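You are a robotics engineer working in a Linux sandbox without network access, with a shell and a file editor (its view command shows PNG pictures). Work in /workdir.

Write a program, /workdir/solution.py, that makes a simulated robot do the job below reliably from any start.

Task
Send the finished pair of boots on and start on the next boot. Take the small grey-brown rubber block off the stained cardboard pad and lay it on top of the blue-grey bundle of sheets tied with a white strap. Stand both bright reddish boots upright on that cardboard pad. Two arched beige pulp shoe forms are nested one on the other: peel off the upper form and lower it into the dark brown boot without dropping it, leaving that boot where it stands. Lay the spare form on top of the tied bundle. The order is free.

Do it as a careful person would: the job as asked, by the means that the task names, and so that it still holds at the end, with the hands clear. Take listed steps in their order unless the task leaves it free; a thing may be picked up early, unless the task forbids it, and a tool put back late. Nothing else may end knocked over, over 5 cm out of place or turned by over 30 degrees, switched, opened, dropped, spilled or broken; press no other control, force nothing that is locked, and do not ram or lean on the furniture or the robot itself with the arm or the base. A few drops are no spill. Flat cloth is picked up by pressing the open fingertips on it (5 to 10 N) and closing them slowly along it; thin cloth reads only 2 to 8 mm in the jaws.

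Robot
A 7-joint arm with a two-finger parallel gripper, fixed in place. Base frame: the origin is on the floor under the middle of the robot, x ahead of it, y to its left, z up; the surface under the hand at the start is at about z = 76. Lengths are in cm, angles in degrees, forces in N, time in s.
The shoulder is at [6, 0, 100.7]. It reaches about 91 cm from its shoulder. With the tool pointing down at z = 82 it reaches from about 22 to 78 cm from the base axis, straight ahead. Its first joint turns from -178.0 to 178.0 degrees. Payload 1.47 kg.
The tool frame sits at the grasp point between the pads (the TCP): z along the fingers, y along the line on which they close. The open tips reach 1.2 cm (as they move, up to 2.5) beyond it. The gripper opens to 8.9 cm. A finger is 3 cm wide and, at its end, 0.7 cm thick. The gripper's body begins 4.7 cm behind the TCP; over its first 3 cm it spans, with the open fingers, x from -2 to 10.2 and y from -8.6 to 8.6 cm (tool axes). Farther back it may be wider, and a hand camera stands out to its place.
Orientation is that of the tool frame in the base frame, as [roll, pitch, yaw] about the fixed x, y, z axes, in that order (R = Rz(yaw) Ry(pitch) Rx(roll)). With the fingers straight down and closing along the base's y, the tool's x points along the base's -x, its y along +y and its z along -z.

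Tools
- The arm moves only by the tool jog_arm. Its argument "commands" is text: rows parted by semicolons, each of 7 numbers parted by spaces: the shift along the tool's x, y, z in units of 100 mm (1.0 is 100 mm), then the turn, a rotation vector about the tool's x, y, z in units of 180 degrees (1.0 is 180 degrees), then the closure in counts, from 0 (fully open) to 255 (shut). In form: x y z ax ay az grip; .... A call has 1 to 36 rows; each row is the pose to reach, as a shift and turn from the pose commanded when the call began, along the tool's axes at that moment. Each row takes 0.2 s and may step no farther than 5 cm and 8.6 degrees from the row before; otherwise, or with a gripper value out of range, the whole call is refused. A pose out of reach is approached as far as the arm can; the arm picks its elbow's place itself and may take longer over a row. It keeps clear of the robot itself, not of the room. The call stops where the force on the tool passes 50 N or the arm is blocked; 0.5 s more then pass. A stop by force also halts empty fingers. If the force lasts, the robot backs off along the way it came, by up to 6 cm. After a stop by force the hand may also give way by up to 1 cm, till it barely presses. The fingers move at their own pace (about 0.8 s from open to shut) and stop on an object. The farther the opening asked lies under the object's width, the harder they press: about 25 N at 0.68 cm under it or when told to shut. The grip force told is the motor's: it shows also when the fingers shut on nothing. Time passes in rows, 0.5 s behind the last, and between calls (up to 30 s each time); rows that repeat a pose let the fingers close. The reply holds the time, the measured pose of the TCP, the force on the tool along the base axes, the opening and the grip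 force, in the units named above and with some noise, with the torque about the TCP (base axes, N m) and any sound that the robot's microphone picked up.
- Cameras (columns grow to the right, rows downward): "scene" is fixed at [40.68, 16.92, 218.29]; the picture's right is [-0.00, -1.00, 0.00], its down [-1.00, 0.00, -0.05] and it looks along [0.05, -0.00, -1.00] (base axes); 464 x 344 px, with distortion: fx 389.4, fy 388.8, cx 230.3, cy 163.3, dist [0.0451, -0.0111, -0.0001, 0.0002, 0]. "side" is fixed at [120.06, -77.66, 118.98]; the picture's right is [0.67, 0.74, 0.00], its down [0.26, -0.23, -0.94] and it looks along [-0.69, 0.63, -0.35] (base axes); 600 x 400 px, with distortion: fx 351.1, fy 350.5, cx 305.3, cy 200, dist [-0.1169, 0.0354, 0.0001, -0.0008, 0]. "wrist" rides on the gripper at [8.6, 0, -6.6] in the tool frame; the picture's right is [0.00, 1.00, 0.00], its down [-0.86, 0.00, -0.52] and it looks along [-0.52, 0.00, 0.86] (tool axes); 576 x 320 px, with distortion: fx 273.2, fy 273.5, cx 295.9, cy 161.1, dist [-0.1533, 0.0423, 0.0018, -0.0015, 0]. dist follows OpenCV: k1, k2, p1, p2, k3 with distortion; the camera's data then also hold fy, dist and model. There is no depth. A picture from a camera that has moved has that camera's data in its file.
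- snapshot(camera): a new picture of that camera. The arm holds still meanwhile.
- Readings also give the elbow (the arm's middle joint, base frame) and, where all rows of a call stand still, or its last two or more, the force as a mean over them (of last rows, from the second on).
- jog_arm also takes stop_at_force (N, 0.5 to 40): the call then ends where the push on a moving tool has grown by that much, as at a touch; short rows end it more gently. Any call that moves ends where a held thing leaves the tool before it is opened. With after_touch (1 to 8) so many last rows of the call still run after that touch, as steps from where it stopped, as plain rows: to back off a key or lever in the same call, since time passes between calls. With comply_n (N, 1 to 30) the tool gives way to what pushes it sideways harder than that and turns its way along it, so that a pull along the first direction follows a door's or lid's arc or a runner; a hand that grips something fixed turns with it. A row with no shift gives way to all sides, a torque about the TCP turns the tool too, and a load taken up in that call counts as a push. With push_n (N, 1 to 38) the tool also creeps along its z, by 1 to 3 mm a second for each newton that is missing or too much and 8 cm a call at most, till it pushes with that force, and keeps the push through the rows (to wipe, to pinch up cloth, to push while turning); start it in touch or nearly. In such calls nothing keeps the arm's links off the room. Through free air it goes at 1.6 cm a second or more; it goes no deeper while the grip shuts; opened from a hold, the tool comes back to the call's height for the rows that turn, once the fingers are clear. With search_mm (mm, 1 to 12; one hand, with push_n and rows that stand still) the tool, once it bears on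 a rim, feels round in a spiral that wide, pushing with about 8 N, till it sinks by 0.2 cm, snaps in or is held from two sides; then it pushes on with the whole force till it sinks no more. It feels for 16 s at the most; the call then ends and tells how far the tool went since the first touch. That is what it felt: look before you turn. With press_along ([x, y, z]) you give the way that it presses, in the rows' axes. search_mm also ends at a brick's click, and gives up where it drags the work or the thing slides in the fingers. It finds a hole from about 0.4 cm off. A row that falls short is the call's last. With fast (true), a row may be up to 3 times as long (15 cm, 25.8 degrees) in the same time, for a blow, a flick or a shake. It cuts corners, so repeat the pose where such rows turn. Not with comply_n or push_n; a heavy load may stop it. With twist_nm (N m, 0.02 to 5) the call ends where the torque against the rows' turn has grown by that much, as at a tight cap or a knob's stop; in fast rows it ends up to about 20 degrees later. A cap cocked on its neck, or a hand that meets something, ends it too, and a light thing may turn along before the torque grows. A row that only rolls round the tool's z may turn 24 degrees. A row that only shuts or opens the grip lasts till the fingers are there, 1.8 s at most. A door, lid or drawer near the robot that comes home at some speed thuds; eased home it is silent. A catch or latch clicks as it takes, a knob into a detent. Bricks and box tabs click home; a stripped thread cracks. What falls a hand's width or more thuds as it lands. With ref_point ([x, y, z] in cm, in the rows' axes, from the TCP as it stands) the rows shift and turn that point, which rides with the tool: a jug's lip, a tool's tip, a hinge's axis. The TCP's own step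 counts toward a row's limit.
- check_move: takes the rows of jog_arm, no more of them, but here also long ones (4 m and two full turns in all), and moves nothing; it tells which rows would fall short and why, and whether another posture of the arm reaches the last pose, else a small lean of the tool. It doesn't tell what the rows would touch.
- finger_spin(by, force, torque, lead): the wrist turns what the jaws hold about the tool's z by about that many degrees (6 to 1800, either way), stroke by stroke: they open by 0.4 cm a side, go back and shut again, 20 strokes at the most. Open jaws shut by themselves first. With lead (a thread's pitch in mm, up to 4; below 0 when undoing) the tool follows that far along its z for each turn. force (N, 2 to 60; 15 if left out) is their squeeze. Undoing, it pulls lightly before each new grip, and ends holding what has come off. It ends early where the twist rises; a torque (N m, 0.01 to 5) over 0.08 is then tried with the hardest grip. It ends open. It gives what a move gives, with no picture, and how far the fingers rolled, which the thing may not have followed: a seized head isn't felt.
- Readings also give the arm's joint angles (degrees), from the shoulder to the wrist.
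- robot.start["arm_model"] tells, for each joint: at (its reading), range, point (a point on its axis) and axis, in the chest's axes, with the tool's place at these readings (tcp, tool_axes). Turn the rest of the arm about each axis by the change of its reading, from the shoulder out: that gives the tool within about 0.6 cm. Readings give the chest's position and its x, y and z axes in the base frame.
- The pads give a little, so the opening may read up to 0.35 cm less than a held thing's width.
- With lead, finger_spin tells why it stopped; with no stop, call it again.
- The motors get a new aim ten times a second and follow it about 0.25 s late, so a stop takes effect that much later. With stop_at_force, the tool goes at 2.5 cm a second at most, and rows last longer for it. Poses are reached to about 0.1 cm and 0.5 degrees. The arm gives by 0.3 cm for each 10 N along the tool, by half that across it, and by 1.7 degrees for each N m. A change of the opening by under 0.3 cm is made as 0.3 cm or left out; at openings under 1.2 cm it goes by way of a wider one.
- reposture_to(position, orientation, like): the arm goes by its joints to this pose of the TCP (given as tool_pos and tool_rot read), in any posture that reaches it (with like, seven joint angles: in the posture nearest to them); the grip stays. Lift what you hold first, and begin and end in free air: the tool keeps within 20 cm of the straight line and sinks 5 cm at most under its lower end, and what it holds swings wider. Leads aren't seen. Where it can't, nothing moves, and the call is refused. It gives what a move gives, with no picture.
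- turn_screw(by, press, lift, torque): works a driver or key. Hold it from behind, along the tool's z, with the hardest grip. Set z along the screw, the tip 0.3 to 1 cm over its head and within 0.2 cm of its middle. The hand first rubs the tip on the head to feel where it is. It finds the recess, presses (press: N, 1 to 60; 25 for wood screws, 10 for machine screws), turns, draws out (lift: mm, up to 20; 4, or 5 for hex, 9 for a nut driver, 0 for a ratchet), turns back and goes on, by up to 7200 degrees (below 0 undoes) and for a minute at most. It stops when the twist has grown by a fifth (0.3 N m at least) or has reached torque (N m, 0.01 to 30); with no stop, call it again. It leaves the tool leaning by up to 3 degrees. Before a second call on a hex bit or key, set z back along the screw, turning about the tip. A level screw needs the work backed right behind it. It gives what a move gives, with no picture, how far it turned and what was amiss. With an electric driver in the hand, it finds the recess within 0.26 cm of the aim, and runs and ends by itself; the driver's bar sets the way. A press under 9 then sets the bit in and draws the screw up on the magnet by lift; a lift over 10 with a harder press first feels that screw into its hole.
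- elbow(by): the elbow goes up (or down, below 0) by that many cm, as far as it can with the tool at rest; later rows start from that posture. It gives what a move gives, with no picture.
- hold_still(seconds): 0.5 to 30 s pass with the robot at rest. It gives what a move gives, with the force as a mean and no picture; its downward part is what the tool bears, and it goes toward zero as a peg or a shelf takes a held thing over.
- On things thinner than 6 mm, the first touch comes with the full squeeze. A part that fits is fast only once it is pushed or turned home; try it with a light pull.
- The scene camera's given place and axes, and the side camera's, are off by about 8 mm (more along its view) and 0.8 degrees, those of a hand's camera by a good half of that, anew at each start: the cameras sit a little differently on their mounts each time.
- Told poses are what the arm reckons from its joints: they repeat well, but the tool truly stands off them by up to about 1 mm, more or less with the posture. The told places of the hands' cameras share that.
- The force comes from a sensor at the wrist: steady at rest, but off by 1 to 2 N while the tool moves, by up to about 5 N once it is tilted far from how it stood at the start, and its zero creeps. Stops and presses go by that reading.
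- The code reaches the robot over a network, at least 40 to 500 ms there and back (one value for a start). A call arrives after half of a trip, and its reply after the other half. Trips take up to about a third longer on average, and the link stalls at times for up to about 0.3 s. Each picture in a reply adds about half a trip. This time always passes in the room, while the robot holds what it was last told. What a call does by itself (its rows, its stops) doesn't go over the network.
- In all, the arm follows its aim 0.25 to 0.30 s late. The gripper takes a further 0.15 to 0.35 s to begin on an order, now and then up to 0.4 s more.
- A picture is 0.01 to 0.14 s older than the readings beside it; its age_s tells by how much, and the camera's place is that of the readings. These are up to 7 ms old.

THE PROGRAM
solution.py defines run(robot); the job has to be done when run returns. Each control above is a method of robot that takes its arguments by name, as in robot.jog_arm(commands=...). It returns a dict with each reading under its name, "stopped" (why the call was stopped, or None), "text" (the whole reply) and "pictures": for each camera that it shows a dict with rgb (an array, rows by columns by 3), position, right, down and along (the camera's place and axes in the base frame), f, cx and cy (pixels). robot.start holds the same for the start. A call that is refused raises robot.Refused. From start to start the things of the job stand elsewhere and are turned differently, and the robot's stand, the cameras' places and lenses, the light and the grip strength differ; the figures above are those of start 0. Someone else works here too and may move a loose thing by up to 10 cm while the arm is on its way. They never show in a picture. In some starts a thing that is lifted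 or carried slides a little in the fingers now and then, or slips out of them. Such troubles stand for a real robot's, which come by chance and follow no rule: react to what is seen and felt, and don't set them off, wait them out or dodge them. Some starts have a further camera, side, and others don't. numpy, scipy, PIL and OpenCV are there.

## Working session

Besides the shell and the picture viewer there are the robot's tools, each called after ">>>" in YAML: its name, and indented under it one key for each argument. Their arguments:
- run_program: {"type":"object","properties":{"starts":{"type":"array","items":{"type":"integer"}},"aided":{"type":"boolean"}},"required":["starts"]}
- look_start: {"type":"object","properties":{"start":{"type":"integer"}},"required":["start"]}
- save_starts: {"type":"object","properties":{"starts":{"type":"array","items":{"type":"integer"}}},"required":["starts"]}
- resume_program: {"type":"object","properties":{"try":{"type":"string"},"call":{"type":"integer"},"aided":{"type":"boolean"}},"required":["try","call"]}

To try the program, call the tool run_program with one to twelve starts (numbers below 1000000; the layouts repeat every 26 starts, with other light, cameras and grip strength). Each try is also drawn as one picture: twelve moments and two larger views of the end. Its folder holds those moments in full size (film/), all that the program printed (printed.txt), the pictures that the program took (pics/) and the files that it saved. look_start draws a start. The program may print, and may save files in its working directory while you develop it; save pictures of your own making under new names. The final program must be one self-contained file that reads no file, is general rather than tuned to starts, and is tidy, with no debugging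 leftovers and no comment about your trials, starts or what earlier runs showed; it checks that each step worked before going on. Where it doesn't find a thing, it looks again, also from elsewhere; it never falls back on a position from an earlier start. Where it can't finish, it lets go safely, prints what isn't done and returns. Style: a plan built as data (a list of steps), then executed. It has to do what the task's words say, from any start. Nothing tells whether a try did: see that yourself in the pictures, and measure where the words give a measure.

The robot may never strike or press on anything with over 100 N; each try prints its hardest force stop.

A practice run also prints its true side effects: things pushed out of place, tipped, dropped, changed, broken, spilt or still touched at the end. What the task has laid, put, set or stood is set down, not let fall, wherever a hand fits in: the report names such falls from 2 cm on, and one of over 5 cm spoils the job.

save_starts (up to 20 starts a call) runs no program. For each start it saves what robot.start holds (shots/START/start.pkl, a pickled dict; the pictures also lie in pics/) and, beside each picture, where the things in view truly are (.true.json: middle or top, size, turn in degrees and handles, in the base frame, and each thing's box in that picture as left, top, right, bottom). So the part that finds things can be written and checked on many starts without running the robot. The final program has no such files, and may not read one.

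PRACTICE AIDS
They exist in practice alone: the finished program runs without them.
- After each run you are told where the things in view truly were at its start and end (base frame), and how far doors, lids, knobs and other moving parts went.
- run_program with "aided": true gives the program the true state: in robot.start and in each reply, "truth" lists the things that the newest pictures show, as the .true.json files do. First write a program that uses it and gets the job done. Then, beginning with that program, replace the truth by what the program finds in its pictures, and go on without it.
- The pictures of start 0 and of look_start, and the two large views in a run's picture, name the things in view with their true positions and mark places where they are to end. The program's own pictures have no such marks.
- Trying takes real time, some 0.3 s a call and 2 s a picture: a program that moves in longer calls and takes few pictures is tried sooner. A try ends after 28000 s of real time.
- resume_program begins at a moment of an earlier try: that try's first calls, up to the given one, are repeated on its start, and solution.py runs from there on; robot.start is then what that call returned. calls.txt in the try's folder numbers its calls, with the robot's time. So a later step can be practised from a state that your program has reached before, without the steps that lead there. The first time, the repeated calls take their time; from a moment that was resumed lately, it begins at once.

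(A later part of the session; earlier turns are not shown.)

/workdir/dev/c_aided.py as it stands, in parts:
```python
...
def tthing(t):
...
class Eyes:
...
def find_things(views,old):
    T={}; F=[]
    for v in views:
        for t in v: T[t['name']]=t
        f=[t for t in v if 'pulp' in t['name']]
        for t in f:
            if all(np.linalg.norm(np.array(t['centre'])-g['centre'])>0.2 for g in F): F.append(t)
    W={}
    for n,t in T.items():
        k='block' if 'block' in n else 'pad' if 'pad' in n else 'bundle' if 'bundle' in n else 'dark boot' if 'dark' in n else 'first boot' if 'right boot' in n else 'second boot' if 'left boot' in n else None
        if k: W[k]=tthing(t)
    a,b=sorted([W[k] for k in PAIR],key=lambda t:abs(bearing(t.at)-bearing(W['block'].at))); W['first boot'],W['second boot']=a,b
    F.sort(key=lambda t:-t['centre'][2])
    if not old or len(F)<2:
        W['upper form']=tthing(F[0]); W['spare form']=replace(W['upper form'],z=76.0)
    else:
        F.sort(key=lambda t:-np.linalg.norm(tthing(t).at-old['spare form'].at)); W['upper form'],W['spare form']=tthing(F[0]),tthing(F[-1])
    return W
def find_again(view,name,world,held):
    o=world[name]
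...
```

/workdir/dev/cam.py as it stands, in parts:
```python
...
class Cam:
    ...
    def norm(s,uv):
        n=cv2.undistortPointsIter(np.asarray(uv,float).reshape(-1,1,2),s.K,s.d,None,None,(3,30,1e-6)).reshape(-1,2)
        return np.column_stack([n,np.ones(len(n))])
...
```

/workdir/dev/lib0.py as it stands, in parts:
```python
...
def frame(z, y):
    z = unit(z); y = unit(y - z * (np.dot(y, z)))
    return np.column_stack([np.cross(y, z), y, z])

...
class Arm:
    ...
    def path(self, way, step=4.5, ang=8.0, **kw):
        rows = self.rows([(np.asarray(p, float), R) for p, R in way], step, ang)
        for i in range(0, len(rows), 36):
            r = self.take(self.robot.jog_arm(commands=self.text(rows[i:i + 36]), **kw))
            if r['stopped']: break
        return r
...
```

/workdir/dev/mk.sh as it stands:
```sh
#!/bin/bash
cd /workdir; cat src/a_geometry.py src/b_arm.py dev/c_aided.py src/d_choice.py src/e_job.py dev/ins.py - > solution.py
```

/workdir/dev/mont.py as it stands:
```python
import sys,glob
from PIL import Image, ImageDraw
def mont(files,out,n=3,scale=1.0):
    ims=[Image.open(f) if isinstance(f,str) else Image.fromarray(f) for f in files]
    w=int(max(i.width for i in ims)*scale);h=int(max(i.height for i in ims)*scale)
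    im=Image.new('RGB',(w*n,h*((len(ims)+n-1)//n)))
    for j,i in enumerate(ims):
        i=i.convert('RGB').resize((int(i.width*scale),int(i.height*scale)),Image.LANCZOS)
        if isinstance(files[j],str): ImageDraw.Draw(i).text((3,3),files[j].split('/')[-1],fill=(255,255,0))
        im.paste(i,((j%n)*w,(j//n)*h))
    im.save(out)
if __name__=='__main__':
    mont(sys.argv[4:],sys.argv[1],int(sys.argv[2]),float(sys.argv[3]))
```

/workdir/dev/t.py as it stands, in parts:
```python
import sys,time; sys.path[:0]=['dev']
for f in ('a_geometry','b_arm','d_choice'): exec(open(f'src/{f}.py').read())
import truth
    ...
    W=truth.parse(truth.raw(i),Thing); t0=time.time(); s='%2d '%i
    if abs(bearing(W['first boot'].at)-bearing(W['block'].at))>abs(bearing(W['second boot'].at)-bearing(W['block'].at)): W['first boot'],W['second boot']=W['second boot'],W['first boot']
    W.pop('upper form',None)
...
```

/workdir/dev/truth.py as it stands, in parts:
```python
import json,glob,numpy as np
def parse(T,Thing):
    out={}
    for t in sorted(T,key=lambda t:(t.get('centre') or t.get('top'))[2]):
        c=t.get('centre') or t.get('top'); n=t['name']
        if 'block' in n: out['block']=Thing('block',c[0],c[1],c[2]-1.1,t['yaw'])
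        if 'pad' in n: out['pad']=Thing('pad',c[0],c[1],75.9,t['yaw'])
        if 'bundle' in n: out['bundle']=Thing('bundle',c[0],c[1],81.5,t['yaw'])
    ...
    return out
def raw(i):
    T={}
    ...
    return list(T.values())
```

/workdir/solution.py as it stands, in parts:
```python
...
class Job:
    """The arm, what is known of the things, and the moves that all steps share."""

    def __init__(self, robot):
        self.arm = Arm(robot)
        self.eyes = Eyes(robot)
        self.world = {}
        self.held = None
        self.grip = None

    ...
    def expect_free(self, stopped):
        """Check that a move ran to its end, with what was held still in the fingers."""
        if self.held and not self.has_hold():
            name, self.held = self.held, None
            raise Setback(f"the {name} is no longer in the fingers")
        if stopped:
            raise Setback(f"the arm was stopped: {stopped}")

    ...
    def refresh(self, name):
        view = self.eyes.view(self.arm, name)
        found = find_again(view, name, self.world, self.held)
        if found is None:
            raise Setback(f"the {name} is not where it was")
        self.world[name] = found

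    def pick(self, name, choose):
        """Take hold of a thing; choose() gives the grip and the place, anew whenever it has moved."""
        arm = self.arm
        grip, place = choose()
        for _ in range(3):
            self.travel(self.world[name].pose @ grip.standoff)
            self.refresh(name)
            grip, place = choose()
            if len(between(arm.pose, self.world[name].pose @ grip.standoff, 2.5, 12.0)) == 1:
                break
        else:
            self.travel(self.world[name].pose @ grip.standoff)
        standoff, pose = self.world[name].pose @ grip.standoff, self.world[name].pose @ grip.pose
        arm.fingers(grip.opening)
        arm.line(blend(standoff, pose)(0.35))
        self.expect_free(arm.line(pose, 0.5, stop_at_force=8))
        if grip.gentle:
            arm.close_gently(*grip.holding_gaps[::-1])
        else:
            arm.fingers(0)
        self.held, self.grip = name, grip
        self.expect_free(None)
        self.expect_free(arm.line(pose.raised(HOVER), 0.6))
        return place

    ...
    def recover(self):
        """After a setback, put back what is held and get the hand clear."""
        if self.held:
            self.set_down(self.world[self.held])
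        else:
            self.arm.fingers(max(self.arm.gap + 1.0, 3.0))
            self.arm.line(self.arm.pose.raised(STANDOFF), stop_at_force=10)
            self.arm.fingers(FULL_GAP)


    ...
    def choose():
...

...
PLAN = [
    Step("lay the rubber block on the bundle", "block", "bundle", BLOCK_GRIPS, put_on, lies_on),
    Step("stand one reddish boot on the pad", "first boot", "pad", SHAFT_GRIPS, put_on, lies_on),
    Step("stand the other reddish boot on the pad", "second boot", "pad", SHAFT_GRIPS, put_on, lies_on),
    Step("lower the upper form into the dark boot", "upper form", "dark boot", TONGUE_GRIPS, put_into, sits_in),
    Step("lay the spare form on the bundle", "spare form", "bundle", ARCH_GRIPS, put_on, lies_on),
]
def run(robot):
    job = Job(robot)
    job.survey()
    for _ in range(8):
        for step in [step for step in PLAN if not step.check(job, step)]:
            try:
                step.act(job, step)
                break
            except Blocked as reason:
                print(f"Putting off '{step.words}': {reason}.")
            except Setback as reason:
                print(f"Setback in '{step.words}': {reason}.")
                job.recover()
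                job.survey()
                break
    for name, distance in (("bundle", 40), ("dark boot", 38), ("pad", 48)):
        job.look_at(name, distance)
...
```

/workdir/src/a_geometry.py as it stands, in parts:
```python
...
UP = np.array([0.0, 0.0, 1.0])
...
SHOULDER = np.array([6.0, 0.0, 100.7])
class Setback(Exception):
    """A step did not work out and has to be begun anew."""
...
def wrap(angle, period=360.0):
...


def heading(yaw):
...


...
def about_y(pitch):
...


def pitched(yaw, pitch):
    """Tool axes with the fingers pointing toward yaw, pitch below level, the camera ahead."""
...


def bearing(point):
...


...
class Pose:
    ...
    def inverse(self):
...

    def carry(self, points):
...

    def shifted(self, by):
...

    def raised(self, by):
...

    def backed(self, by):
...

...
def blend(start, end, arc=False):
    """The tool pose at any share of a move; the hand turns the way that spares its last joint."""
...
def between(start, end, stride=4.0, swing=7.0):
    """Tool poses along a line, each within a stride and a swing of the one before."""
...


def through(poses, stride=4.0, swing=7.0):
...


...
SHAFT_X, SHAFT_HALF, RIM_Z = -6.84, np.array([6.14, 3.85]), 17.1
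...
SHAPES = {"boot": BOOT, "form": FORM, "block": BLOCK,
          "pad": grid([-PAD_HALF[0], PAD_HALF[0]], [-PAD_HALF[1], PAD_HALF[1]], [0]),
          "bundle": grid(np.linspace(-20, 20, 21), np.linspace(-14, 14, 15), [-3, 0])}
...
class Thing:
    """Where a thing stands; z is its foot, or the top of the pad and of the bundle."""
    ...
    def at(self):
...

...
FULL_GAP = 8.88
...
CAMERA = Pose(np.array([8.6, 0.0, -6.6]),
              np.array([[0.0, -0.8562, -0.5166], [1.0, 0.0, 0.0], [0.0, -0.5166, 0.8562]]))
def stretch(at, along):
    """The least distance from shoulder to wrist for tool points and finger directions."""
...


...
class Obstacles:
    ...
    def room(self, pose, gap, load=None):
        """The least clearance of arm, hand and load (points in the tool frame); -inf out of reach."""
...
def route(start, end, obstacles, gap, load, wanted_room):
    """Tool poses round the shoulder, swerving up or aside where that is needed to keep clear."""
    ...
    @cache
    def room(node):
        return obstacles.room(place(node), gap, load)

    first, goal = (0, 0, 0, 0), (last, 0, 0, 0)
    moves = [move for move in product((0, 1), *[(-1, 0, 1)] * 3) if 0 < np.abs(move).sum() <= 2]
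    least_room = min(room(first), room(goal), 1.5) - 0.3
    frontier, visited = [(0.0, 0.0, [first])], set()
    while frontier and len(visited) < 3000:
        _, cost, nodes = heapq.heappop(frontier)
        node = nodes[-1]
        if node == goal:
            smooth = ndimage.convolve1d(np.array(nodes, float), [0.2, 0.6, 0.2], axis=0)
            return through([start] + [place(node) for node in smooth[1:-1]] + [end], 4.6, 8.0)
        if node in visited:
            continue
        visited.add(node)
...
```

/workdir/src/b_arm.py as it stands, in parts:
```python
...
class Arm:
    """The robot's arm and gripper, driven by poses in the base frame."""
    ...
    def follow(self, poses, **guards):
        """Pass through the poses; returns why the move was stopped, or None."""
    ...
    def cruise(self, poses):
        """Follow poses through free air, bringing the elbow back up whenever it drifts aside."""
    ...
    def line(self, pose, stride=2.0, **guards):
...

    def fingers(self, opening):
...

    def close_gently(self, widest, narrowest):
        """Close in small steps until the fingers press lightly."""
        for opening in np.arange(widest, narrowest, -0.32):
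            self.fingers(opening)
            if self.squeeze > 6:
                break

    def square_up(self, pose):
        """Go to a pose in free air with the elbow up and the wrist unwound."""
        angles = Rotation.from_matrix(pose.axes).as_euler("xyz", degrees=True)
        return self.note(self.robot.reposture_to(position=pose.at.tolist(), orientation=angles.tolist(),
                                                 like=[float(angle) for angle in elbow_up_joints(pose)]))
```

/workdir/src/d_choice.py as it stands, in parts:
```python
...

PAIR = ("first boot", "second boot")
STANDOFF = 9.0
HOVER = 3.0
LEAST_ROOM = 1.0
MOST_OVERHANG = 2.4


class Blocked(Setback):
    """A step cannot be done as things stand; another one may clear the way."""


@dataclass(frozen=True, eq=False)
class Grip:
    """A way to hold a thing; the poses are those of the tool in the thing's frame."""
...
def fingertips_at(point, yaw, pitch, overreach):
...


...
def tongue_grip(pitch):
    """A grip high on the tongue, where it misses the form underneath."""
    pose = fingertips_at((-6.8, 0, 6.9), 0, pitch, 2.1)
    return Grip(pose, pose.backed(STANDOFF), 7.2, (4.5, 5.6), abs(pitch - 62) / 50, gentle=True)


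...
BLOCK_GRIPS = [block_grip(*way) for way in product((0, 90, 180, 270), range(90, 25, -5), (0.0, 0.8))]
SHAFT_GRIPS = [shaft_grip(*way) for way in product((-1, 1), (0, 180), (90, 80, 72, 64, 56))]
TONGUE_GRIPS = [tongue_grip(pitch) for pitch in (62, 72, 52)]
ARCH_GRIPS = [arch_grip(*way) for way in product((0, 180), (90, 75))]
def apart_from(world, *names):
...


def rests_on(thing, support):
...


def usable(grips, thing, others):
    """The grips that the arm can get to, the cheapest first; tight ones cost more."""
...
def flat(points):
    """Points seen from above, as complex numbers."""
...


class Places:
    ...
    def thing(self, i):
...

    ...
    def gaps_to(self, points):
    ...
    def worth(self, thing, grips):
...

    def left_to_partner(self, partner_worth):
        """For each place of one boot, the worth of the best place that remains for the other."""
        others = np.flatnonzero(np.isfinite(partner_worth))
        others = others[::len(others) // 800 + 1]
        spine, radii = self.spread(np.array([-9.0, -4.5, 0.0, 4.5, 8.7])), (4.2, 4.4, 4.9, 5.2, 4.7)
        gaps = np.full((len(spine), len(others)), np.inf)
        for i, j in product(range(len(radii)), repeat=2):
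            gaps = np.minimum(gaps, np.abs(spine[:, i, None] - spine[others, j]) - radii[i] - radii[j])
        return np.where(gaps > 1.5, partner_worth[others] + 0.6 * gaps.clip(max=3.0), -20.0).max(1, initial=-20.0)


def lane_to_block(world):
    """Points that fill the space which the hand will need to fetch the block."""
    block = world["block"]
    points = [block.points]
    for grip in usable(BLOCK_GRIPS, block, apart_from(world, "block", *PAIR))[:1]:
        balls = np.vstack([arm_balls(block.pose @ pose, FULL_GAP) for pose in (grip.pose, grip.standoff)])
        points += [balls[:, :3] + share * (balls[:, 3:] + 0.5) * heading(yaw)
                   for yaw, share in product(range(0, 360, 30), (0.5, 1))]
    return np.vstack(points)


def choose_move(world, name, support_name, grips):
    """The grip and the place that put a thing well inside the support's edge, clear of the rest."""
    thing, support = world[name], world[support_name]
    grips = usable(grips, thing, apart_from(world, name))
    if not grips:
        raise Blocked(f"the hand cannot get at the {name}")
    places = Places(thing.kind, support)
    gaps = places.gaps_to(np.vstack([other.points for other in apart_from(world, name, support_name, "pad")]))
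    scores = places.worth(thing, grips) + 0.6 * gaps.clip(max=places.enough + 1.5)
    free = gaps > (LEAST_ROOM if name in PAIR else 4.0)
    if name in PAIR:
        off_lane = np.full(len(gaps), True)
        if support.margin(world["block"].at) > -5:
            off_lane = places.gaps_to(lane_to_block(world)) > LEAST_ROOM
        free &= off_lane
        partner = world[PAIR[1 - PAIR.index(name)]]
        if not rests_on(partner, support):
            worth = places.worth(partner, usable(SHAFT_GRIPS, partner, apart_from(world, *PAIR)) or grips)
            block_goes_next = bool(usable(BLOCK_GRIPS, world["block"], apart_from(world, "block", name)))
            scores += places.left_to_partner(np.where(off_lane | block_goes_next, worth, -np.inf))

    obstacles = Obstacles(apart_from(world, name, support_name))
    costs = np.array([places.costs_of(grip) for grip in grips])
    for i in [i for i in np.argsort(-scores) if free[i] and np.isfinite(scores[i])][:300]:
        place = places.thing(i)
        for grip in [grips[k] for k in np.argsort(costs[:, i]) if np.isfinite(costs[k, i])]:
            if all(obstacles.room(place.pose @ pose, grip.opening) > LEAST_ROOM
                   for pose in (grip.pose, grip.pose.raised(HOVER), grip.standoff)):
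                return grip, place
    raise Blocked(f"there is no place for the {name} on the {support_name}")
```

>>> resume_program:
  try: "022_start0"
  call: 91
  aided: true

```text
start 0: the program ran to its end; ended at 201 s after 17 calls; force stops 0; side effects: none; picture: runs/036_start0/film.png
truly, at the start (base frame, cm): crepe rubber block middle [77.9, -29.9, 77.0], turned 78.0 degrees; tied sheet bundle top [38.3, 59.0, 81.5], turned 107.0 degrees; reddish right boot middle [38.4, -26.3, 85.8], turned -23.0 degrees; stained cardboard pad middle [75.5, -17.1, 75.7], turned 78.0 degrees; reddish left boot middle [40.5, -16.9, 85.9], turned -16.0 degrees; pulp shoe form middle [35.7, -41.1, 81.3], turned 10.0 degrees; dark right boot middle [38.4, 16.5, 85.8], turned 43.0 degrees; pulp shoe form middle [35.7, -41.1, 80.9], turned 10.0 degrees
truly, at the end (base frame, cm): crepe rubber block middle [38.8, 50.9, 82.6], turned 152.0 degrees; tied sheet bundle top [38.3, 59.0, 81.5], turned 107.0 degrees; reddish right boot middle [77.6, -7.7, 85.7], turned 38.0 degrees; stained cardboard pad middle [75.5, -17.1, 75.7], turned 78.0 degrees; reddish left boot middle [73.7, -26.2, 85.7], turned 38.0 degrees; pulp shoe form middle [36.9, 14.9, 87.4], turned 41.0 degrees; dark right boot middle [38.3, 16.5, 85.8], turned 42.0 degrees; pulp shoe form middle [35.7, -41.1, 80.9], turned 10.0 degrees
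err 0.4 -0.3 0.3 -3 3
[0, 0, [0.0, -1.4, 0.5], [1.0, -1.4, 0.3], 0, 0, [-0.5, -1.7, 5.8], [-0.6, -1.2, 10.8]]
in tip [-3.6  0.1 18.2] F [-0.6 -1.2 10.8] g 5.28 16.0 form [-1.9  0.  11.4] -2.0 55 [ 2.2 20.7] boot [-0.1  0.2] 42.0 0  
out tip [-1.8  0.1 23.3] F [-0.1 -0.5 -0.1] g 5.97 0.1 form [-2.1 -0.1 11.4] -1.0 53 [ 2.2 20.6] boot [-0.1  0.2] 42.0 0  
push tip [-4.1 -0.1 20.7] F [-1.9  0.3  4.5] g 0.0 19.1 form [-2.2 -0.  11.3] -1.0 52 [ 2.1 20.5] boot [-0.1  0.2] 42.0 0 STOP 
up tip [-4.  -0.2 30.4] F [-0.2 -0.2 -0.2] g 0.0 20.3 form [-2.2 -0.  11.4] -1.0 52 [ 2.2 20.6] boot [-0.1  0.2] 42.0 0
```

```bash
cd /workdir; python - <<'EOF'
import re
s=open('src/d_choice.py').read()
a=s.index('def lane_to_block'); b=s.index('def choose_move')
s=s[:a]+s[b:]
a=s.index('    if name in PAIR:\n        off_lane'); b=s.index('    obstacles = Obstacles(apart_from(world, name, support_name))')
s=s[:a]+'''    if name in PAIR:
        partner = world[PAIR[1 - PAIR.index(name)]]
        if not rests_on(partner, support):
            partner_grips = usable(SHAFT_GRIPS, partner, apart_from(world, *PAIR)) or grips
            scores += places.left_to_partner(places.worth(partner, partner_grips))

'''+s[b:]
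open('src/d_choice.py','w').write(s)
EOF
python dev/t.py
```

```text
 0 | blo m7.4 p75 h11 c3.0 | fir m1.8 p90 h3 c3.1 | sec m1.0 p90 h3 c3.4 | spa m6.0 p75 h11 c3.0  gap 3.2 1.9s
 1 | blo m7.3 p75 h11 c3.0 | fir m1.5 p90 h3 c3.1 | sec m1.3 p90 h6 c3.3 | spa m6.2 p75 h11 c3.0  gap 3.1 1.9s
 2 | blo m7.6 p75 h11 c3.0 | fir m1.3 p90 h9 c2.4 | sec m1.5 p90 h3 c3.3 | spa m4.4 p75 h13 c2.9  gap 3.1 1.8s
 3 | blo m7.3 p90 h11 c3.0 | fir m1.5 p80 h6 c3.5 | sec m1.3 p90 h3 c3.3 | spa m3.0 p75 h21 c3.0  gap 3.1 2.1s
 4 | blo m7.6 p80 h11 c3.0 | fir m1.8 p90 h6 c3.3 | sec m0.9 p90 h3 c3.6 | spa m6.2 p75 h14 c3.0  gap 3.5 1.8s
 5 | blo m8.1 p55 h11 c3.0 | fir m1.8 p72 h3 c2.9 | sec m0.9 p64 h3 c4.0 | spa m6.0 p90 h11 c3.0  gap 3.9 1.6s
 6 | blo m7.3 p40 h15 c3.0 | fir m1.0 p56 h3 c1.6 | sec m1.8 p72 NOROUTE | spa m6.2 p90 h21 c3.0  gap 3.2 5.1s
 7 | blo m8.1 p75 h11 c3.0 | fir m1.0 p64 h3 c1.9 | sec m0.9 p64 h9 c3.3 | spa m6.0 p90 h14 c3.0  gap 3.1 1.7s
 8 | blo m7.3 p75 h11 c3.0 | fir m0.9 p90 h3 c2.1 | sec m1.8 p90 h3 c3.4 | spa m6.2 p75 h14 c3.0  gap 3.2 1.8s
 9 | blo m7.8 p75 h11 c3.0 | fir m0.1 p64 h3 c1.8 | sec m1.8 p56 h3 c4.6 | spa m6.0 p90 h11 c3.0  gap 4.5 1.4s
10 | blo m7.4 p40 h14 c2.6 | fir m0.9 p90 h9 c2.6 | sec m1.0 p80 h3 c3.3 | spa m6.0 p75 h14 c3.0  gap 3.1 2.0s
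11 | blo m7.6 p55 h11 c3.0 | fir m1.5 p80 h9 c3.2 | sec m1.3 p80 h3 c3.3 | spa m6.0 p90 h14 c3.0  gap 3.1 1.6s
12 | blo m7.4 p85 h11 c3.0 | fir m1.3 p80 h3 c2.4 | sec m1.5 p72 h3 c3.3 | spa m6.2 p90 h11 c3.0  gap 3.1 1.6s
13 | blo m7.6 p35 h11 c3.0 | fir m1.0 p56 h3 c3.0 | sec m1.5 p72 h12 c3.4 | spa m7.0 p75 h14 c3.0  gap 3.2 3.8s
14 | blo m7.4 p60 h11 c3.0 | fir m-2.0 p90 h6 c2.4 | sec m0.1 p72 h3 c3.1 | spa m6.2 p90 h11 c3.0  gap 3.0 1.6s
15 | blo m7.4 p65 h11 c3.0 | fir m1.3 p80 h3 c3.6 | sec m1.5 p80 h3 c3.3 | spa m6.0 p90 h14 c3.0  gap 3.1 1.8s
16 | blo m7.6 p65 h11 c3.0 | fir m1.5 p80 h3 c3.1 | sec m1.3 p64 h3 c3.3 | spa m6.2 p75 h14 c3.0  gap 3.1 1.6s
17 | blo m7.4 p90 h11 c3.0 | fir m1.0 p90 h3 c3.9 | sec m1.8 p90 h6 c3.4 | spa m7.0 p75 h11 c3.0  gap 3.2 1.7s
18 | blo m7.6 p85 h11 c3.0 | fir m1.5 p72 h3 c2.8 | sec m1.3 p64 h3 c3.3 | spa m6.2 p90 h14 c3.0  gap 3.1 1.7s
19 | blo m7.4 p55 h11 c3.0 | fir m1.5 p80 h3 c2.7 | sec m1.3 p72 h3 c3.3 | spa m7.0 p90 h14 c3.0  gap 3.1 1.7s
20 | blo m7.4 p60 h11 c3.0 | fir m0.9 p80 h6 c2.9 | sec m1.8 p80 h9 c3.0 | spa m6.2 p90 h11 c3.0  gap 3.1 2.1s
21 | blo m7.3 p70 h11 c3.0 | fir m-1.4 p80 h3 c2.8 | sec m0.1 p64 h3 c3.2 | spa m3.0 p75 h11 c3.0  gap 3.6 1.4s
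22 | blo m7.3 p90 h11 c3.0 | fir m1.8 p80 h6 c3.0 | sec m0.9 p90 h3 c3.6 | spa m6.2 p75 h16 c3.0  gap 3.5 1.8s
23 | blo m7.3 p50 h11 c3.0 | fir m0.8 p90 h6 c2.3 | sec m1.5 p90 h9 c2.8 | spa m3.0 p75 h14 c3.0  gap 2.6 1.9s
24 | blo m7.6 p75 h11 c3.0 | fir m0.1 p56 h3 c1.8 | sec m1.8 p56 h3 c3.2 | spa m6.0 p75 h13 c3.0  gap 3.0 1.4s
25 | blo m7.3 p80 h11 c3.0 | fir m0.1 p72 h3 c3.3 | sec m1.3 p64 h3 c3.0 | spa m6.0 p90 h14 c3.0  gap 2.9 1.7s
```

View /workdir/dev/m.png

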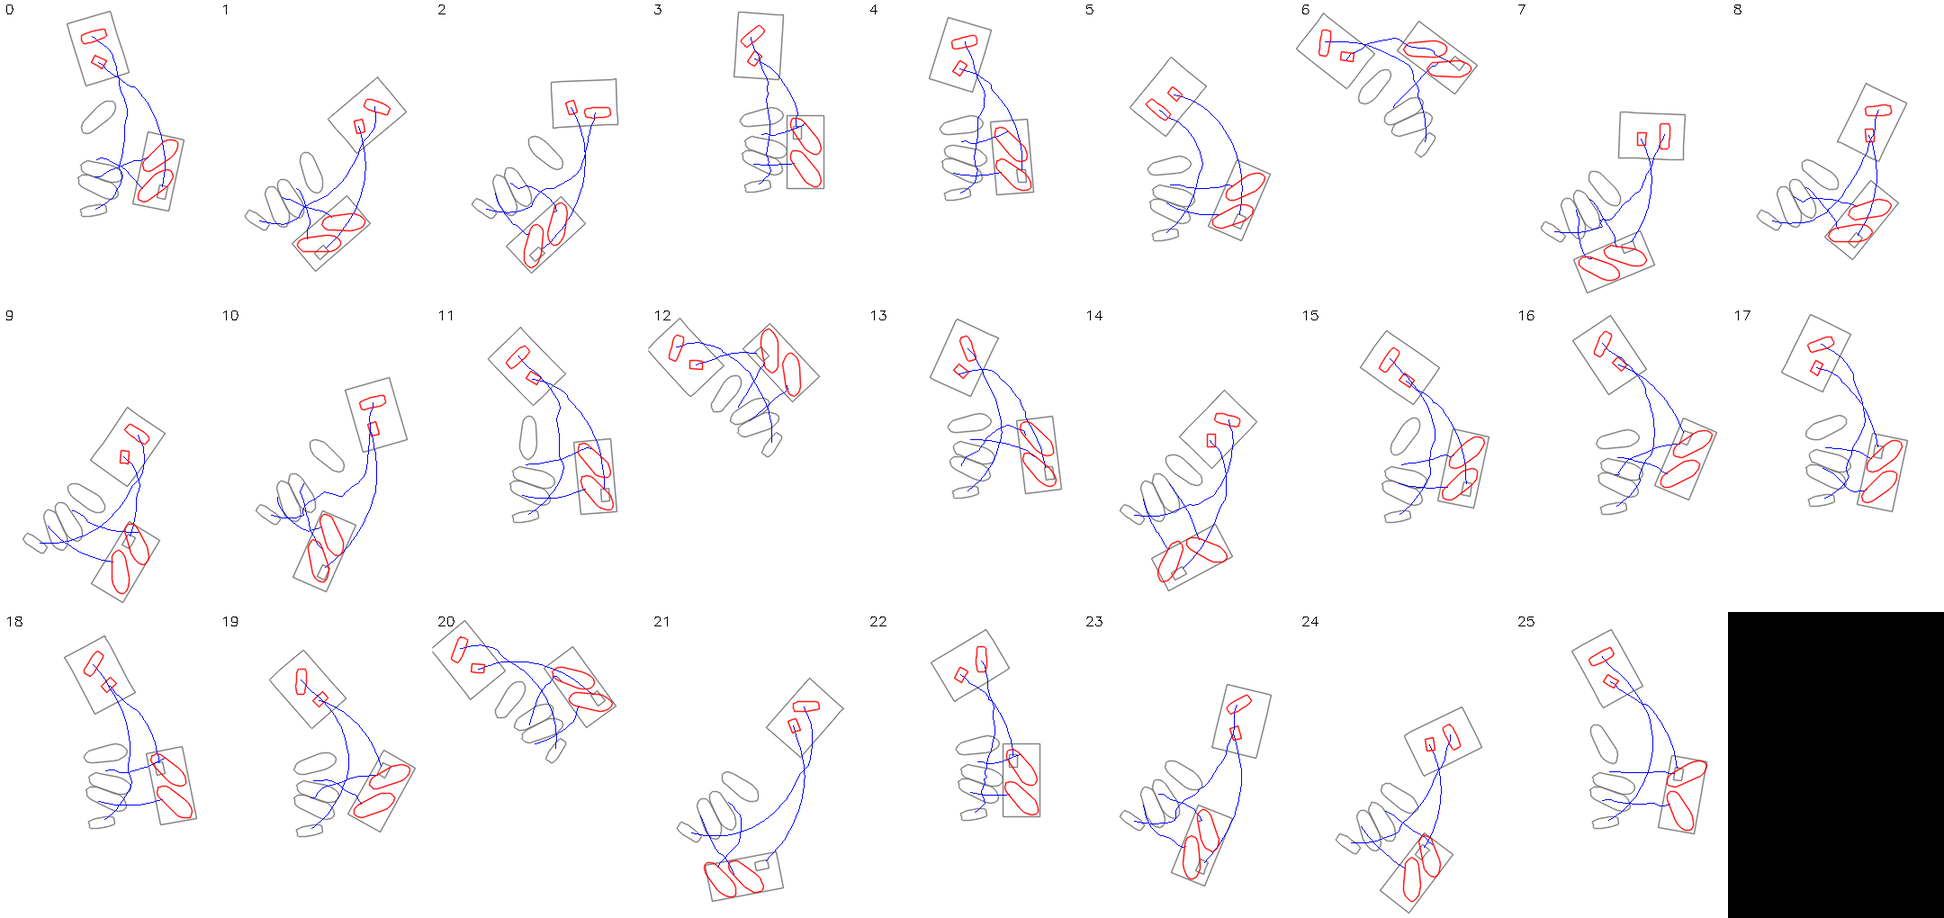

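```bash
cd /workdir; python - <<'EOF'
s=open('src/d_choice.py').read()
s=s.replace('''    def left_to_partner(self, partner_worth):
        """For each place of one boot, the worth of the best place that remains for the other."""
''','''    def left_to_partner(self, partner_worth, side):
        """For each place of one boot, the worth of the best that remains for the other, rather on its own side."""
''')
s=s.replace('''        return np.where(gaps > 1.5, partner_worth[others] + 0.6 * gaps.clip(max=3.0), -20.0).max(1, initial=-20.0)
''','''        shafts = spine[:, 0] - flat(SHOULDER)
        crossed = side * np.angle(shafts[others] / shafts[:, None]) < 0
        worth = partner_worth[others] + 0.6 * gaps.clip(max=3.0) - 2.0 * crossed
        return np.where(gaps > 1.5, worth, -20.0).max(1, initial=-20.0)
''')
s=s.replace('''            scores += places.left_to_partner(places.worth(partner, partner_grips))
''','''            side = bearing(partner.at) - bearing(thing.at)
            scores += places.left_to_partner(places.worth(partner, partner_grips), side)
    elif name == "block":
        scores += places.gaps_to(support.at[None]).clip(max=5.0)
''')
open('src/d_choice.py','w').write(s)
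s=open('src/a_geometry.py').read()
s=s.replace('len(visited) < 3000','len(visited) < 12000')
open('src/a_geometry.py','w').write(s)
s=open('dev/t.py').read()
s=s.replace("bearing(W['block'].at)","bearing(W['pad'].at)")
open('dev/t.py','w').write(s)
EOF
python dev/t.py
```

```text
 0 | blo m7.3 p75 h11 c3.0 | fir m1.8 p90 h3 c3.3 | sec m1.5 p90 h3 c2.6 | spa m6.0 p75 h11 c3.0  gap 2.4 1.8s
 1 | blo m7.3 p75 h11 c3.0 | fir m1.8 p90 h3 c2.2 | sec m1.5 p90 h3 c2.6 | spa m6.2 p75 h11 c3.0  gap 2.4 1.8s
 2 | blo m7.6 p75 h11 c3.0 | fir m1.3 p90 h3 c2.2 | sec m1.5 p90 h9 c3.3 | spa m4.4 p75 h11 c3.0  gap 3.1 1.6s
 3 | blo m7.6 p90 h11 c3.0 | fir m1.5 p80 h6 c3.5 | sec m1.3 p90 h3 c3.3 | spa m3.0 p75 h21 c3.0  gap 3.1 2.1s
 4 | blo m7.6 p80 h11 c3.0 | fir m1.8 p90 h6 c3.3 | sec m0.9 p90 h3 c3.6 | spa m6.2 p75 h16 c3.0  gap 3.5 1.8s
 5 | blo m10.1 p55 h11 c3.0 | fir m1.8 p72 h3 c2.9 | sec m0.9 p64 h3 c4.0 | spa m6.0 p90 h11 c3.0  gap 3.9 1.7s
 6 | blo m7.6 p40 h16 c3.0 | fir m0.9 p56 h3 c1.8 | sec m1.8 p64 h3 c2.8 | spa m6.2 p90 h24 c3.0  gap 2.6 2.8s
 7 | blo m8.1 p75 h11 c3.0 | fir m1.0 p64 h3 c1.9 | sec m0.9 p64 h9 c3.3 | spa m6.2 p90 h11 c3.0  gap 3.1 1.5s
 8 | blo m7.6 p75 h11 c3.0 | fir m1.0 p90 h3 c2.4 | sec m1.8 p90 h3 c3.4 | spa m6.2 p75 h14 c3.0  gap 3.2 2.0s
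 9 | blo m7.6 p75 h11 c3.0 | fir m0.1 p64 h3 c1.8 | sec m1.8 p56 h3 c4.6 | spa m6.2 p90 h11 c3.0  gap 4.5 1.5s
10 | blo m7.6 p35 h17 c3.0 | fir m1.0 p90 h6 c2.4 | sec m0.9 p90 h3 c2.9 | spa m6.0 p75 h11 c3.0  gap 2.7 2.1s
11 | blo m7.6 p55 h11 c3.0 | fir m1.5 p80 h9 c3.2 | sec m1.3 p80 h3 c3.3 | spa m6.2 p90 h14 c3.0  gap 3.1 1.6s
12 | blo m7.3 p85 h11 c3.0 | fir m1.3 p80 h3 c2.4 | sec m1.5 p72 h3 c3.3 | spa m6.0 p90 h13 c3.0  gap 3.1 1.8s
13 | blo m7.4 p40 h11 c2.9 | fir m0.9 p56 h3 c1.7 | sec m1.0 p72 h3 c3.3 | spa m7.0 p75 h11 c3.0  gap 3.1 1.5s
14 | blo m7.3 p60 h11 c3.0 | fir m-2.0 p90 h6 c2.4 | sec m0.1 p72 h3 c3.1 | spa m6.0 p90 h11 c3.0  gap 3.0 1.6s
15 | blo m7.6 p65 h11 c3.0 | fir m1.3 p80 h3 c3.6 | sec m1.5 p80 h3 c3.3 | spa m6.0 p90 h14 c3.0  gap 3.1 1.7s
16 | blo m7.6 p65 h11 c3.0 | fir m1.8 p64 h3 c3.8 | sec m1.5 p80 h3 c2.6 | spa m6.2 p75 h14 c3.0  gap 2.4 1.8s
17 | blo m7.6 p90 h11 c3.0 | fir m1.0 p90 h3 c3.9 | sec m1.8 p90 h6 c3.4 | spa m7.0 p75 h11 c3.0  gap 3.2 1.8s
18 | blo m7.6 p85 h11 c3.0 | fir m1.5 p72 h3 c2.8 | sec m1.3 p64 h3 c3.3 | spa m6.2 p90 h14 c3.0  gap 3.1 1.7s
19 | blo m7.4 p55 h11 c3.0 | fir m1.0 p72 h3 c3.2 | sec m1.5 p80 h3 c3.4 | spa m7.0 p90 h14 c3.0  gap 3.2 1.7s
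20 | blo m7.3 p60 h11 c3.0 | fir m1.8 p80 h3 c2.0 | sec m1.5 p64 h6 c2.6 | spa m6.0 p90 h11 c3.0  gap 2.4 1.9s
21 | blo m7.3 p70 h11 c3.0 | fir m-2.0 p80 h3 c3.1 | sec m0.1 p64 h9 c3.3 | spa m3.0 p75 h11 c3.0  gap 3.3 1.6s
22 | blo m7.6 p90 h11 c3.0 | fir m1.8 p80 h6 c3.0 | sec m0.9 p90 h3 c3.6 | spa m6.2 p75 h16 c3.0  gap 3.5 1.9s
23 | blo m7.6 p50 h11 c3.0 | fir m1.5 p90 h3 c1.9 | sec m0.8 p90 h3 c2.8 | spa m3.9 p75 h14 c3.0  gap 2.6 1.8s
24 | blo m7.6 p75 h11 c3.0 | fir m0.1 p56 h3 c1.8 | sec m1.8 p56 h3 c3.2 | spa m6.0 p75 h13 c3.0  gap 3.0 1.3s
25 | blo m7.6 p80 h11 c3.0 | fir m0.1 p72 h3 c3.3 | sec m1.3 p64 h3 c3.0 | spa m6.2 p90 h14 c3.0  gap 2.9 1.9s
```

```bash
cd /workdir; cat > src/e_job.py <<'EOF'


# ---------------------------------------------------------------- handling

SURVEY_BEARINGS = (-88, -44, 0, 44, 88)


class Job:
    """The arm, what is known of the things, and the moves that all steps share."""

    def __init__(self, robot):
        self.arm = Arm(robot)
        self.eyes = Eyes(robot)
        self.world = {}
        self.held = None
        self.grip = None

    def obstacles(self):
        return Obstacles(apart_from(self.world, self.held))

    def load(self):
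        """The points of the held thing in the tool frame."""
        return self.grip.pose.inverse().carry(SHAPES[self.world[self.held].kind]) if self.held else None

    def travel(self, pose):
        way = route(self.arm.pose, pose, self.obstacles(), self.arm.gap, self.load(), 4.5 if self.held else 6.0)
        self.expect_free(self.arm.cruise(way))

    def expect_free(self, stopped):
        """Check that a move ran to its end, with what was held still in the fingers."""
        if self.held and not self.has_hold():
            name, self.held = self.held, None
            raise Setback(f"the {name} is not in the fingers")
        if stopped:
            raise Setback(f"the arm was stopped: {stopped}")

    def has_hold(self):
        narrowest, widest = self.grip.holding_gaps
        if self.grip.gentle:
            self.arm.close_gently(narrowest)
        return narrowest < self.arm.gap < widest and self.arm.squeeze > 2.5

    def survey(self):
        views = []
        for yaw in sorted(SURVEY_BEARINGS, reverse=bool(bearing(self.arm.pose.at) > 0)):
            pose = Pose(SHOULDER + 36 * heading(yaw) + 32 * UP, pitched(yaw, 53))
            if self.world and not views:
                self.travel(pose)
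            else:
                self.expect_free(self.arm.square_up(pose))
            views.append(self.eyes.view(self.arm, "survey"))
        self.world = find_things(views, self.world)

    def look_at(self, name, distance):
        """Look down on a thing, past what is held, and note where it is."""
        thing, obstacles = self.world[name], self.obstacles()
        target = thing.pose.carry([SHAFT_X, 0, RIM_Z]) if thing.kind == "boot" else thing.at
        yaw = bearing(target) + (np.clip(wrap(thing.yaw - bearing(target), 180), -60, 60) if self.held else 0)
        poses = []
        for extra, pitch, aside in product((0, 6, 12), (62, 54, 72, 46, 82, 38, 92), (0.47, -0.47) if self.held else (0,)):
            axes = pitched(yaw, pitch)
            poses.append(Pose(target - axes @ CAMERA.carry((distance + extra) * np.array([aside, -0.15, 1])), axes))
        self.travel(max(poses, key=lambda pose: min(obstacles.room(pose, self.arm.gap, self.load()),
                                                    obstacles.room(pose.backed(2), self.arm.gap), 4)))
        self.refresh(name)

    def refresh(self, name):
        view = self.eyes.view(self.arm, name)
        found = find_again(view, name, self.world, self.held)
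        if found is None:
            raise Setback(f"the {name} is not where it was")
        self.world[name] = found

    def pick(self, name, choose):
        """Take hold of a thing; choose() gives the grip and the place, anew whenever it has moved."""
        arm = self.arm
        grip, place = choose()
        for _ in range(3):
            self.travel(self.world[name].pose @ grip.standoff)
            self.refresh(name)
            grip, place = choose()
            if len(between(arm.pose, self.world[name].pose @ grip.standoff, 2.5, 12.0)) == 1:
                break
        else:
            self.travel(self.world[name].pose @ grip.standoff)
        standoff, pose = self.world[name].pose @ grip.standoff, self.world[name].pose @ grip.pose
        arm.fingers(grip.opening)
        self.expect_free(arm.line(blend(standoff, pose)(0.35)))
        self.expect_free(arm.line(pose, 0.5, stop_at_force=8))
        arm.fingers(grip.holding_gaps[1] if grip.gentle else 0)
        self.held, self.grip = name, grip
        self.expect_free(None)
        self.expect_free(arm.line(pose.raised(HOVER), 0.6))
        return place

    def set_down(self, place):
        arm, pose = self.arm, place.pose @ self.grip.pose
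        self.travel(pose.raised(HOVER))
        self.eyes.view(arm, "hover " + self.held)
        arm.follow(between(arm.pose, pose.raised(0.8), 0.5) + between(pose.raised(0.8), pose.raised(-0.4), 0.12),
                   stop_at_force=7 if place.kind == "boot" else 3)
        self.expect_free(None)
        self.let_go(place, arm.pose @ self.grip.pose.inverse() @ self.grip.standoff)

    def let_go(self, place, way_out):
        self.arm.fingers(self.grip.opening)
        self.world[self.held], self.held = place, None
        self.expect_free(self.arm.line(way_out, 1.2))
        self.arm.fingers(FULL_GAP)

    def recover(self):
        """After a setback, put back what is held and get the hand clear."""
        if self.held:
            self.set_down(self.world[self.held])
        else:
            self.arm.fingers(max(self.arm.gap + 1.0, 3.0))
            self.arm.line(self.arm.pose.raised(STANDOFF), stop_at_force=10)
            self.arm.fingers(FULL_GAP)


def put_on(job, step):
    if step.target == "pad":
        job.look_at("pad", 44)
    place = job.pick(step.thing, lambda: choose_move(job.world, step.thing, step.target, step.grips))
    job.set_down(place)
    job.refresh(step.thing)


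def feel_along(arm, way):
    """Go along the poses, giving way to light touches; tells whether the form came deep enough."""
    unloaded, eased, passed = arm.force, np.zeros(3), [arm.pose]
    for pose in way[1:]:
        for _ in range(5):
            stopped = arm.line(pose.shifted(eased), 0.5, stop_at_force=8)
            push = arm.force - unloaded
            if np.linalg.norm(push) > 0.9:
                eased += np.clip(0.1 * push, -0.2, 0.2)
            if not stopped and np.linalg.norm(push) < 2.5:
                passed.append(arm.pose)
                break
        else:
            break
    if len(passed) > DEEP_ENOUGH:
        return True
    arm.follow(through([arm.pose] + passed[::-1], 0.7, 4.0))
    return False


def put_into(job, step):
    arm = job.arm
    job.look_at(step.thing, 28)
    job.pick(step.thing, lambda: (choose_tongue_grip(job.world, step.thing, step.target, step.grips), None))
    job.expect_free(arm.line(arm.pose.raised(8), 1.0))
    job.look_at("spare form", 32)
    job.look_at(step.target, 25)
    boot = job.world[step.target]
    way = way_into(boot, job.grip)
    job.travel(way[0])
    job.eyes.view(arm, "way0")
    deep = feel_along(arm, way)
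    job.eyes.view(arm, "way end")
    job.expect_free(None if deep else "the form catches in the shaft")
    job.let_go(form_inside(boot), arm.pose.backed(STANDOFF))
    job.refresh(step.target)


def lies_on(world, step):
    return rests_on(world[step.thing], world[step.target])


def sits_in(world, step):
    return np.linalg.norm(world[step.thing].at - world[step.target].at) < 8


# ---------------------------------------------------------------- the plan

@dataclass(frozen=True)
class Step:
    words: str
    thing: str
    target: str
    grips: list
    act: callable
    check: callable


PLAN = [
    Step("lay the rubber block on the bundle", "block", "bundle", BLOCK_GRIPS, put_on, lies_on),
    Step("stand one reddish boot on the pad", "first boot", "pad", SHAFT_GRIPS, put_on, lies_on),
    Step("stand the other reddish boot on the pad", "second boot", "pad", SHAFT_GRIPS, put_on, lies_on),
    Step("lower the upper form into the dark boot", "upper form", "dark boot", TONGUE_GRIPS, put_into, sits_in),
    Step("lay the spare form on the bundle", "spare form", "bundle", ARCH_GRIPS, put_on, lies_on),
]
ROUNDS, ATTEMPTS = 2, 2


def carry_out(job, step):
    for _ in range(ATTEMPTS):
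        if step.check(job.world, step):
            return
        try:
            step.act(job, step)
        except Blocked as reason:
            print(f"Putting off '{step.words}': {reason}.")
            return
        except Setback as reason:
            print(f"Setback in '{step.words}': {reason}.")
            job.recover()
            job.survey()


def run(robot):
    job = Job(robot)
    job.survey()
    for _ in range(ROUNDS):
        for step in PLAN:
            carry_out(job, step)
        job.survey()
        if all(step.check(job.world, step) for step in PLAN):
            print("All done.")
            return
EOF
cat >> src/d_choice.py <<'EOF'


def way_into(boot, grip):
    """The tool poses that thread a form toe first down the shaft."""
    return [boot.pose @ Pose(np.array([x, 0.0, z]), about_y(pitch)) @ grip.pose.shifted(-TONGUE)
            for x, z, pitch in WAY_INTO_BOOT]


def form_inside(boot):
    return Thing("form", *boot.pose.carry([-2.0, 0.0, 5.0]), boot.yaw)


def choose_tongue_grip(world, name, boot_name, grips):
    """The grip by which the arm can both peel off the form and bring it into the boot."""
    obstacles = Obstacles(apart_from(world, name, boot_name, "spare form"))
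    for grip in usable(grips, world[name], apart_from(world, name, "spare form")):
        if all(obstacles.room(pose, 5.5) > LEAST_ROOM for pose in way_into(world[boot_name], grip)):
            return grip
    raise Blocked(f"the arm cannot bring the {name} into the {boot_name}")
EOF
python - <<'EOF'
s=open('src/d_choice.py').read()
s=s.replace('''MOST_OVERHANG = 2.4
''','''MOST_OVERHANG = 2.4
TONGUE = np.array([-6.8, 0.0, 6.9])
# The tongue's x and z in the boot's frame and the form's toe-down pitch, from above the shaft to the insole.
WAY_INTO_BOOT = [(-3.4, 37.0, 73), (-3.0, 32.0, 73), (-2.2, 27.0, 73), (-1.9, 24.0, 73), (-2.0, 22.0, 69),
                 (-2.3, 21.0, 65), (-2.8, 19.9, 60), (-3.2, 19.1, 56), (-3.6, 18.5, 51), (-4.1, 18.2, 45),
                 (-4.8, 18.0, 39)]
DEEP_ENOUGH = 7
''')
s=s.replace('''    pose = fingertips_at((-6.8, 0, 6.9), 0, pitch, 2.1)
    return Grip(pose, pose.backed(STANDOFF), 7.2, (4.5, 5.6), abs(pitch - 62) / 50, gentle=True)''','''    pose = fingertips_at(TONGUE, 0, pitch, 2.1)
    return Grip(pose, pose.raised(STANDOFF), 7.2, (4.0, 5.6), abs(pitch - 62) / 50, gentle=True)''')
open('src/d_choice.py','w').write(s)
s=open('src/b_arm.py').read()
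a=s.index('    def close_gently'); b=s.index('    def square_up')
s=s[:a]+'''    def close_gently(self, narrowest):
        """Close in small steps until the fingers press lightly."""
        while self.squeeze < 10 and self.opening > narrowest - 0.4:
            self.fingers(self.opening - 0.32)

'''+s[b:]
open('src/b_arm.py','w').write(s)
s=open('dev/c_aided.py').read()
s=s.replace("key=lambda t:abs(bearing(t.at)-bearing(W['block'].at))","key=lambda t:(not rests_on(t,W['pad']),abs(bearing(t.at)-bearing(W['pad'].at)))")
a=s.index("    F.sort(key=lambda t:-t['centre'][2])"); b=s.index("    return W\n")
s=s[:a]+'''    F.sort(key=lambda t:-t['centre'][2])
    if len(F)<2 or np.linalg.norm(tthing(F[0]).at-tthing(F[1]).at)<2:
        W['upper form']=tthing(F[0]); W['spare form']=replace(W['upper form'],z=76.0)
    else:
        F.sort(key=lambda t:-np.linalg.norm(tthing(t).at-old['spare form'].at)); W['upper form'],W['spare form']=tthing(F[0]),tthing(F[-1])
'''+s[b:]
open('dev/c_aided.py','w').write(s)
EOF
cat > dev/t3.py <<'EOF'
import sys,time; sys.path[:0]=['dev']
for f in ('a_geometry','b_arm','d_choice'): exec(open(f'src/{f}.py').read())
import truth
for i in range(26):
    W=truth.parse(truth.raw(i),Thing); W.setdefault('upper form',replace(W['spare form'],z=76.4))
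    for k in PAIR: W.pop(k)
    b=W['dark boot']; O=Obstacles(apart_from(W,'upper form','dark boot','spare form'))
    print(i,'r %.0f rel yaw %.0f'%(np.hypot(*(b.at-SHOULDER)[:2]),wrap(b.yaw-bearing(b.at))),[(round(np.degrees(np.arcsin(-g.pose.axes[2,2]))),round(min(O.room(p,5.5) for p in way_into(b,g)),1),round(max(stretch(p.at,p.axes[:,2]) for p in way_into(b,g)))) for g in usable(TONGUE_GRIPS,W['upper form'],apart_from(W,'upper form','spare form'))])
EOF
python dev/t3.py | sed 's/np.float64//g'
cat > dev/aided.sh <<'EOF'
#!/bin/bash
cd /workdir; cat src/a_geometry.py src/b_arm.py dev/c_aided.py src/d_choice.py src/e_job.py dev/z_rec.py > solution.py
EOF
chmod +x dev/aided.sh; dev/aided.sh
```

```text
0 r 36 rel yaw 16 [(62, (15.7), 59), (72, (16.5), 60), (52, (15.4), 57)]
1 r 35 rel yaw -40 [(62, (10.8), 55), (72, (14.6), 55), (52, (8.0), 54)]
2 r 42 rel yaw 145 [(62, (11.9), 39), (72, (12.1), 35), (52, (11.9), 43)]
3 r 45 rel yaw -11 [(62, -inf, 66), (72, -inf, 68), (52, (16.3), 63)]
4 r 34 rel yaw -9 [(62, (14.6), 57), (72, (15.6), 58), (52, (14.6), 55)]
5 r 30 rel yaw 37 [(62, (6.4), 51), (72, (10.3), 52), (52, (2.5), 51)]
6 r 41 rel yaw 168 [(62, -inf, 38), (72, -inf, 33), (52, -inf, 43)]
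7 r 40 rel yaw -6 [(62, (15.2), 62), (72, (18.3), 64), (52, (10.5), 60)]
8 r 34 rel yaw -2 [(62, (9.7), 58), (72, (14.6), 59), (52, (5.2), 56)]
9 r 39 rel yaw 15 [(62, (14.1), 61), (72, (17.7), 62), (52, (9.6), 58)]
10 r 41 rel yaw 143 [(62, (12.2), 38), (72, (12.3), 34), (52, (12.1), 42)]
11 r 32 rel yaw -106 [(62, (8.6), 39), (72, (8.4), 37), (52, (9.3), 41)]
12 r 40 rel yaw -5 [(62, (15.8), 62), (72, (15.9), 64), (52, (15.7), 60)]
13 r 40 rel yaw -14 [(62, (16.3), 62), (72, (17.3), 63), (52, (15.5), 60)]
14 r 38 rel yaw 161 [(62, (7.1), 35), (72, (6.1), 31), (52, -inf, 40)]
15 r 40 rel yaw 43 [(62, (15.9), 58), (72, (16.2), 59), (52, (14.2), 57)]
16 r 37 rel yaw 1 [(62, (14.7), 60), (72, (16.9), 62), (52, (13.1), 58)]
17 r 35 rel yaw 180 [(62, -inf, 33), (72, -inf, 28), (52, -inf, 38)]
18 r 37 rel yaw 8 [(62, (13.9), 59), (72, (16.8), 61), (52, (11.7), 57)]
19 r 33 rel yaw 24 [(62, (10.9), 55), (72, (14.0), 56), (52, (8.1), 54)]
20 r 40 rel yaw -5 [(62, (15.8), 62), (72, (15.9), 64), (52, (15.7), 60)]
21 r 34 rel yaw -2 [(62, (9.7), 58), (72, (14.6), 59), (52, (5.2), 56)]
22 r 42 rel yaw 2 [(62, (16.9), 64), (72, -inf, 66), (52, (14.7), 62)]
23 r 38 rel yaw -17 [(62, (13.5), 60), (72, (17.1), 61), (52, (10.0), 58)]
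24 r 44 rel yaw 1 [(62, -inf, 66), (72, -inf, 67), (52, (15.0), 63)]
25 r 29 rel yaw -76 [(62, (11.8), 44), (72, (11.9), 43), (52, (11.4), 44)]
```

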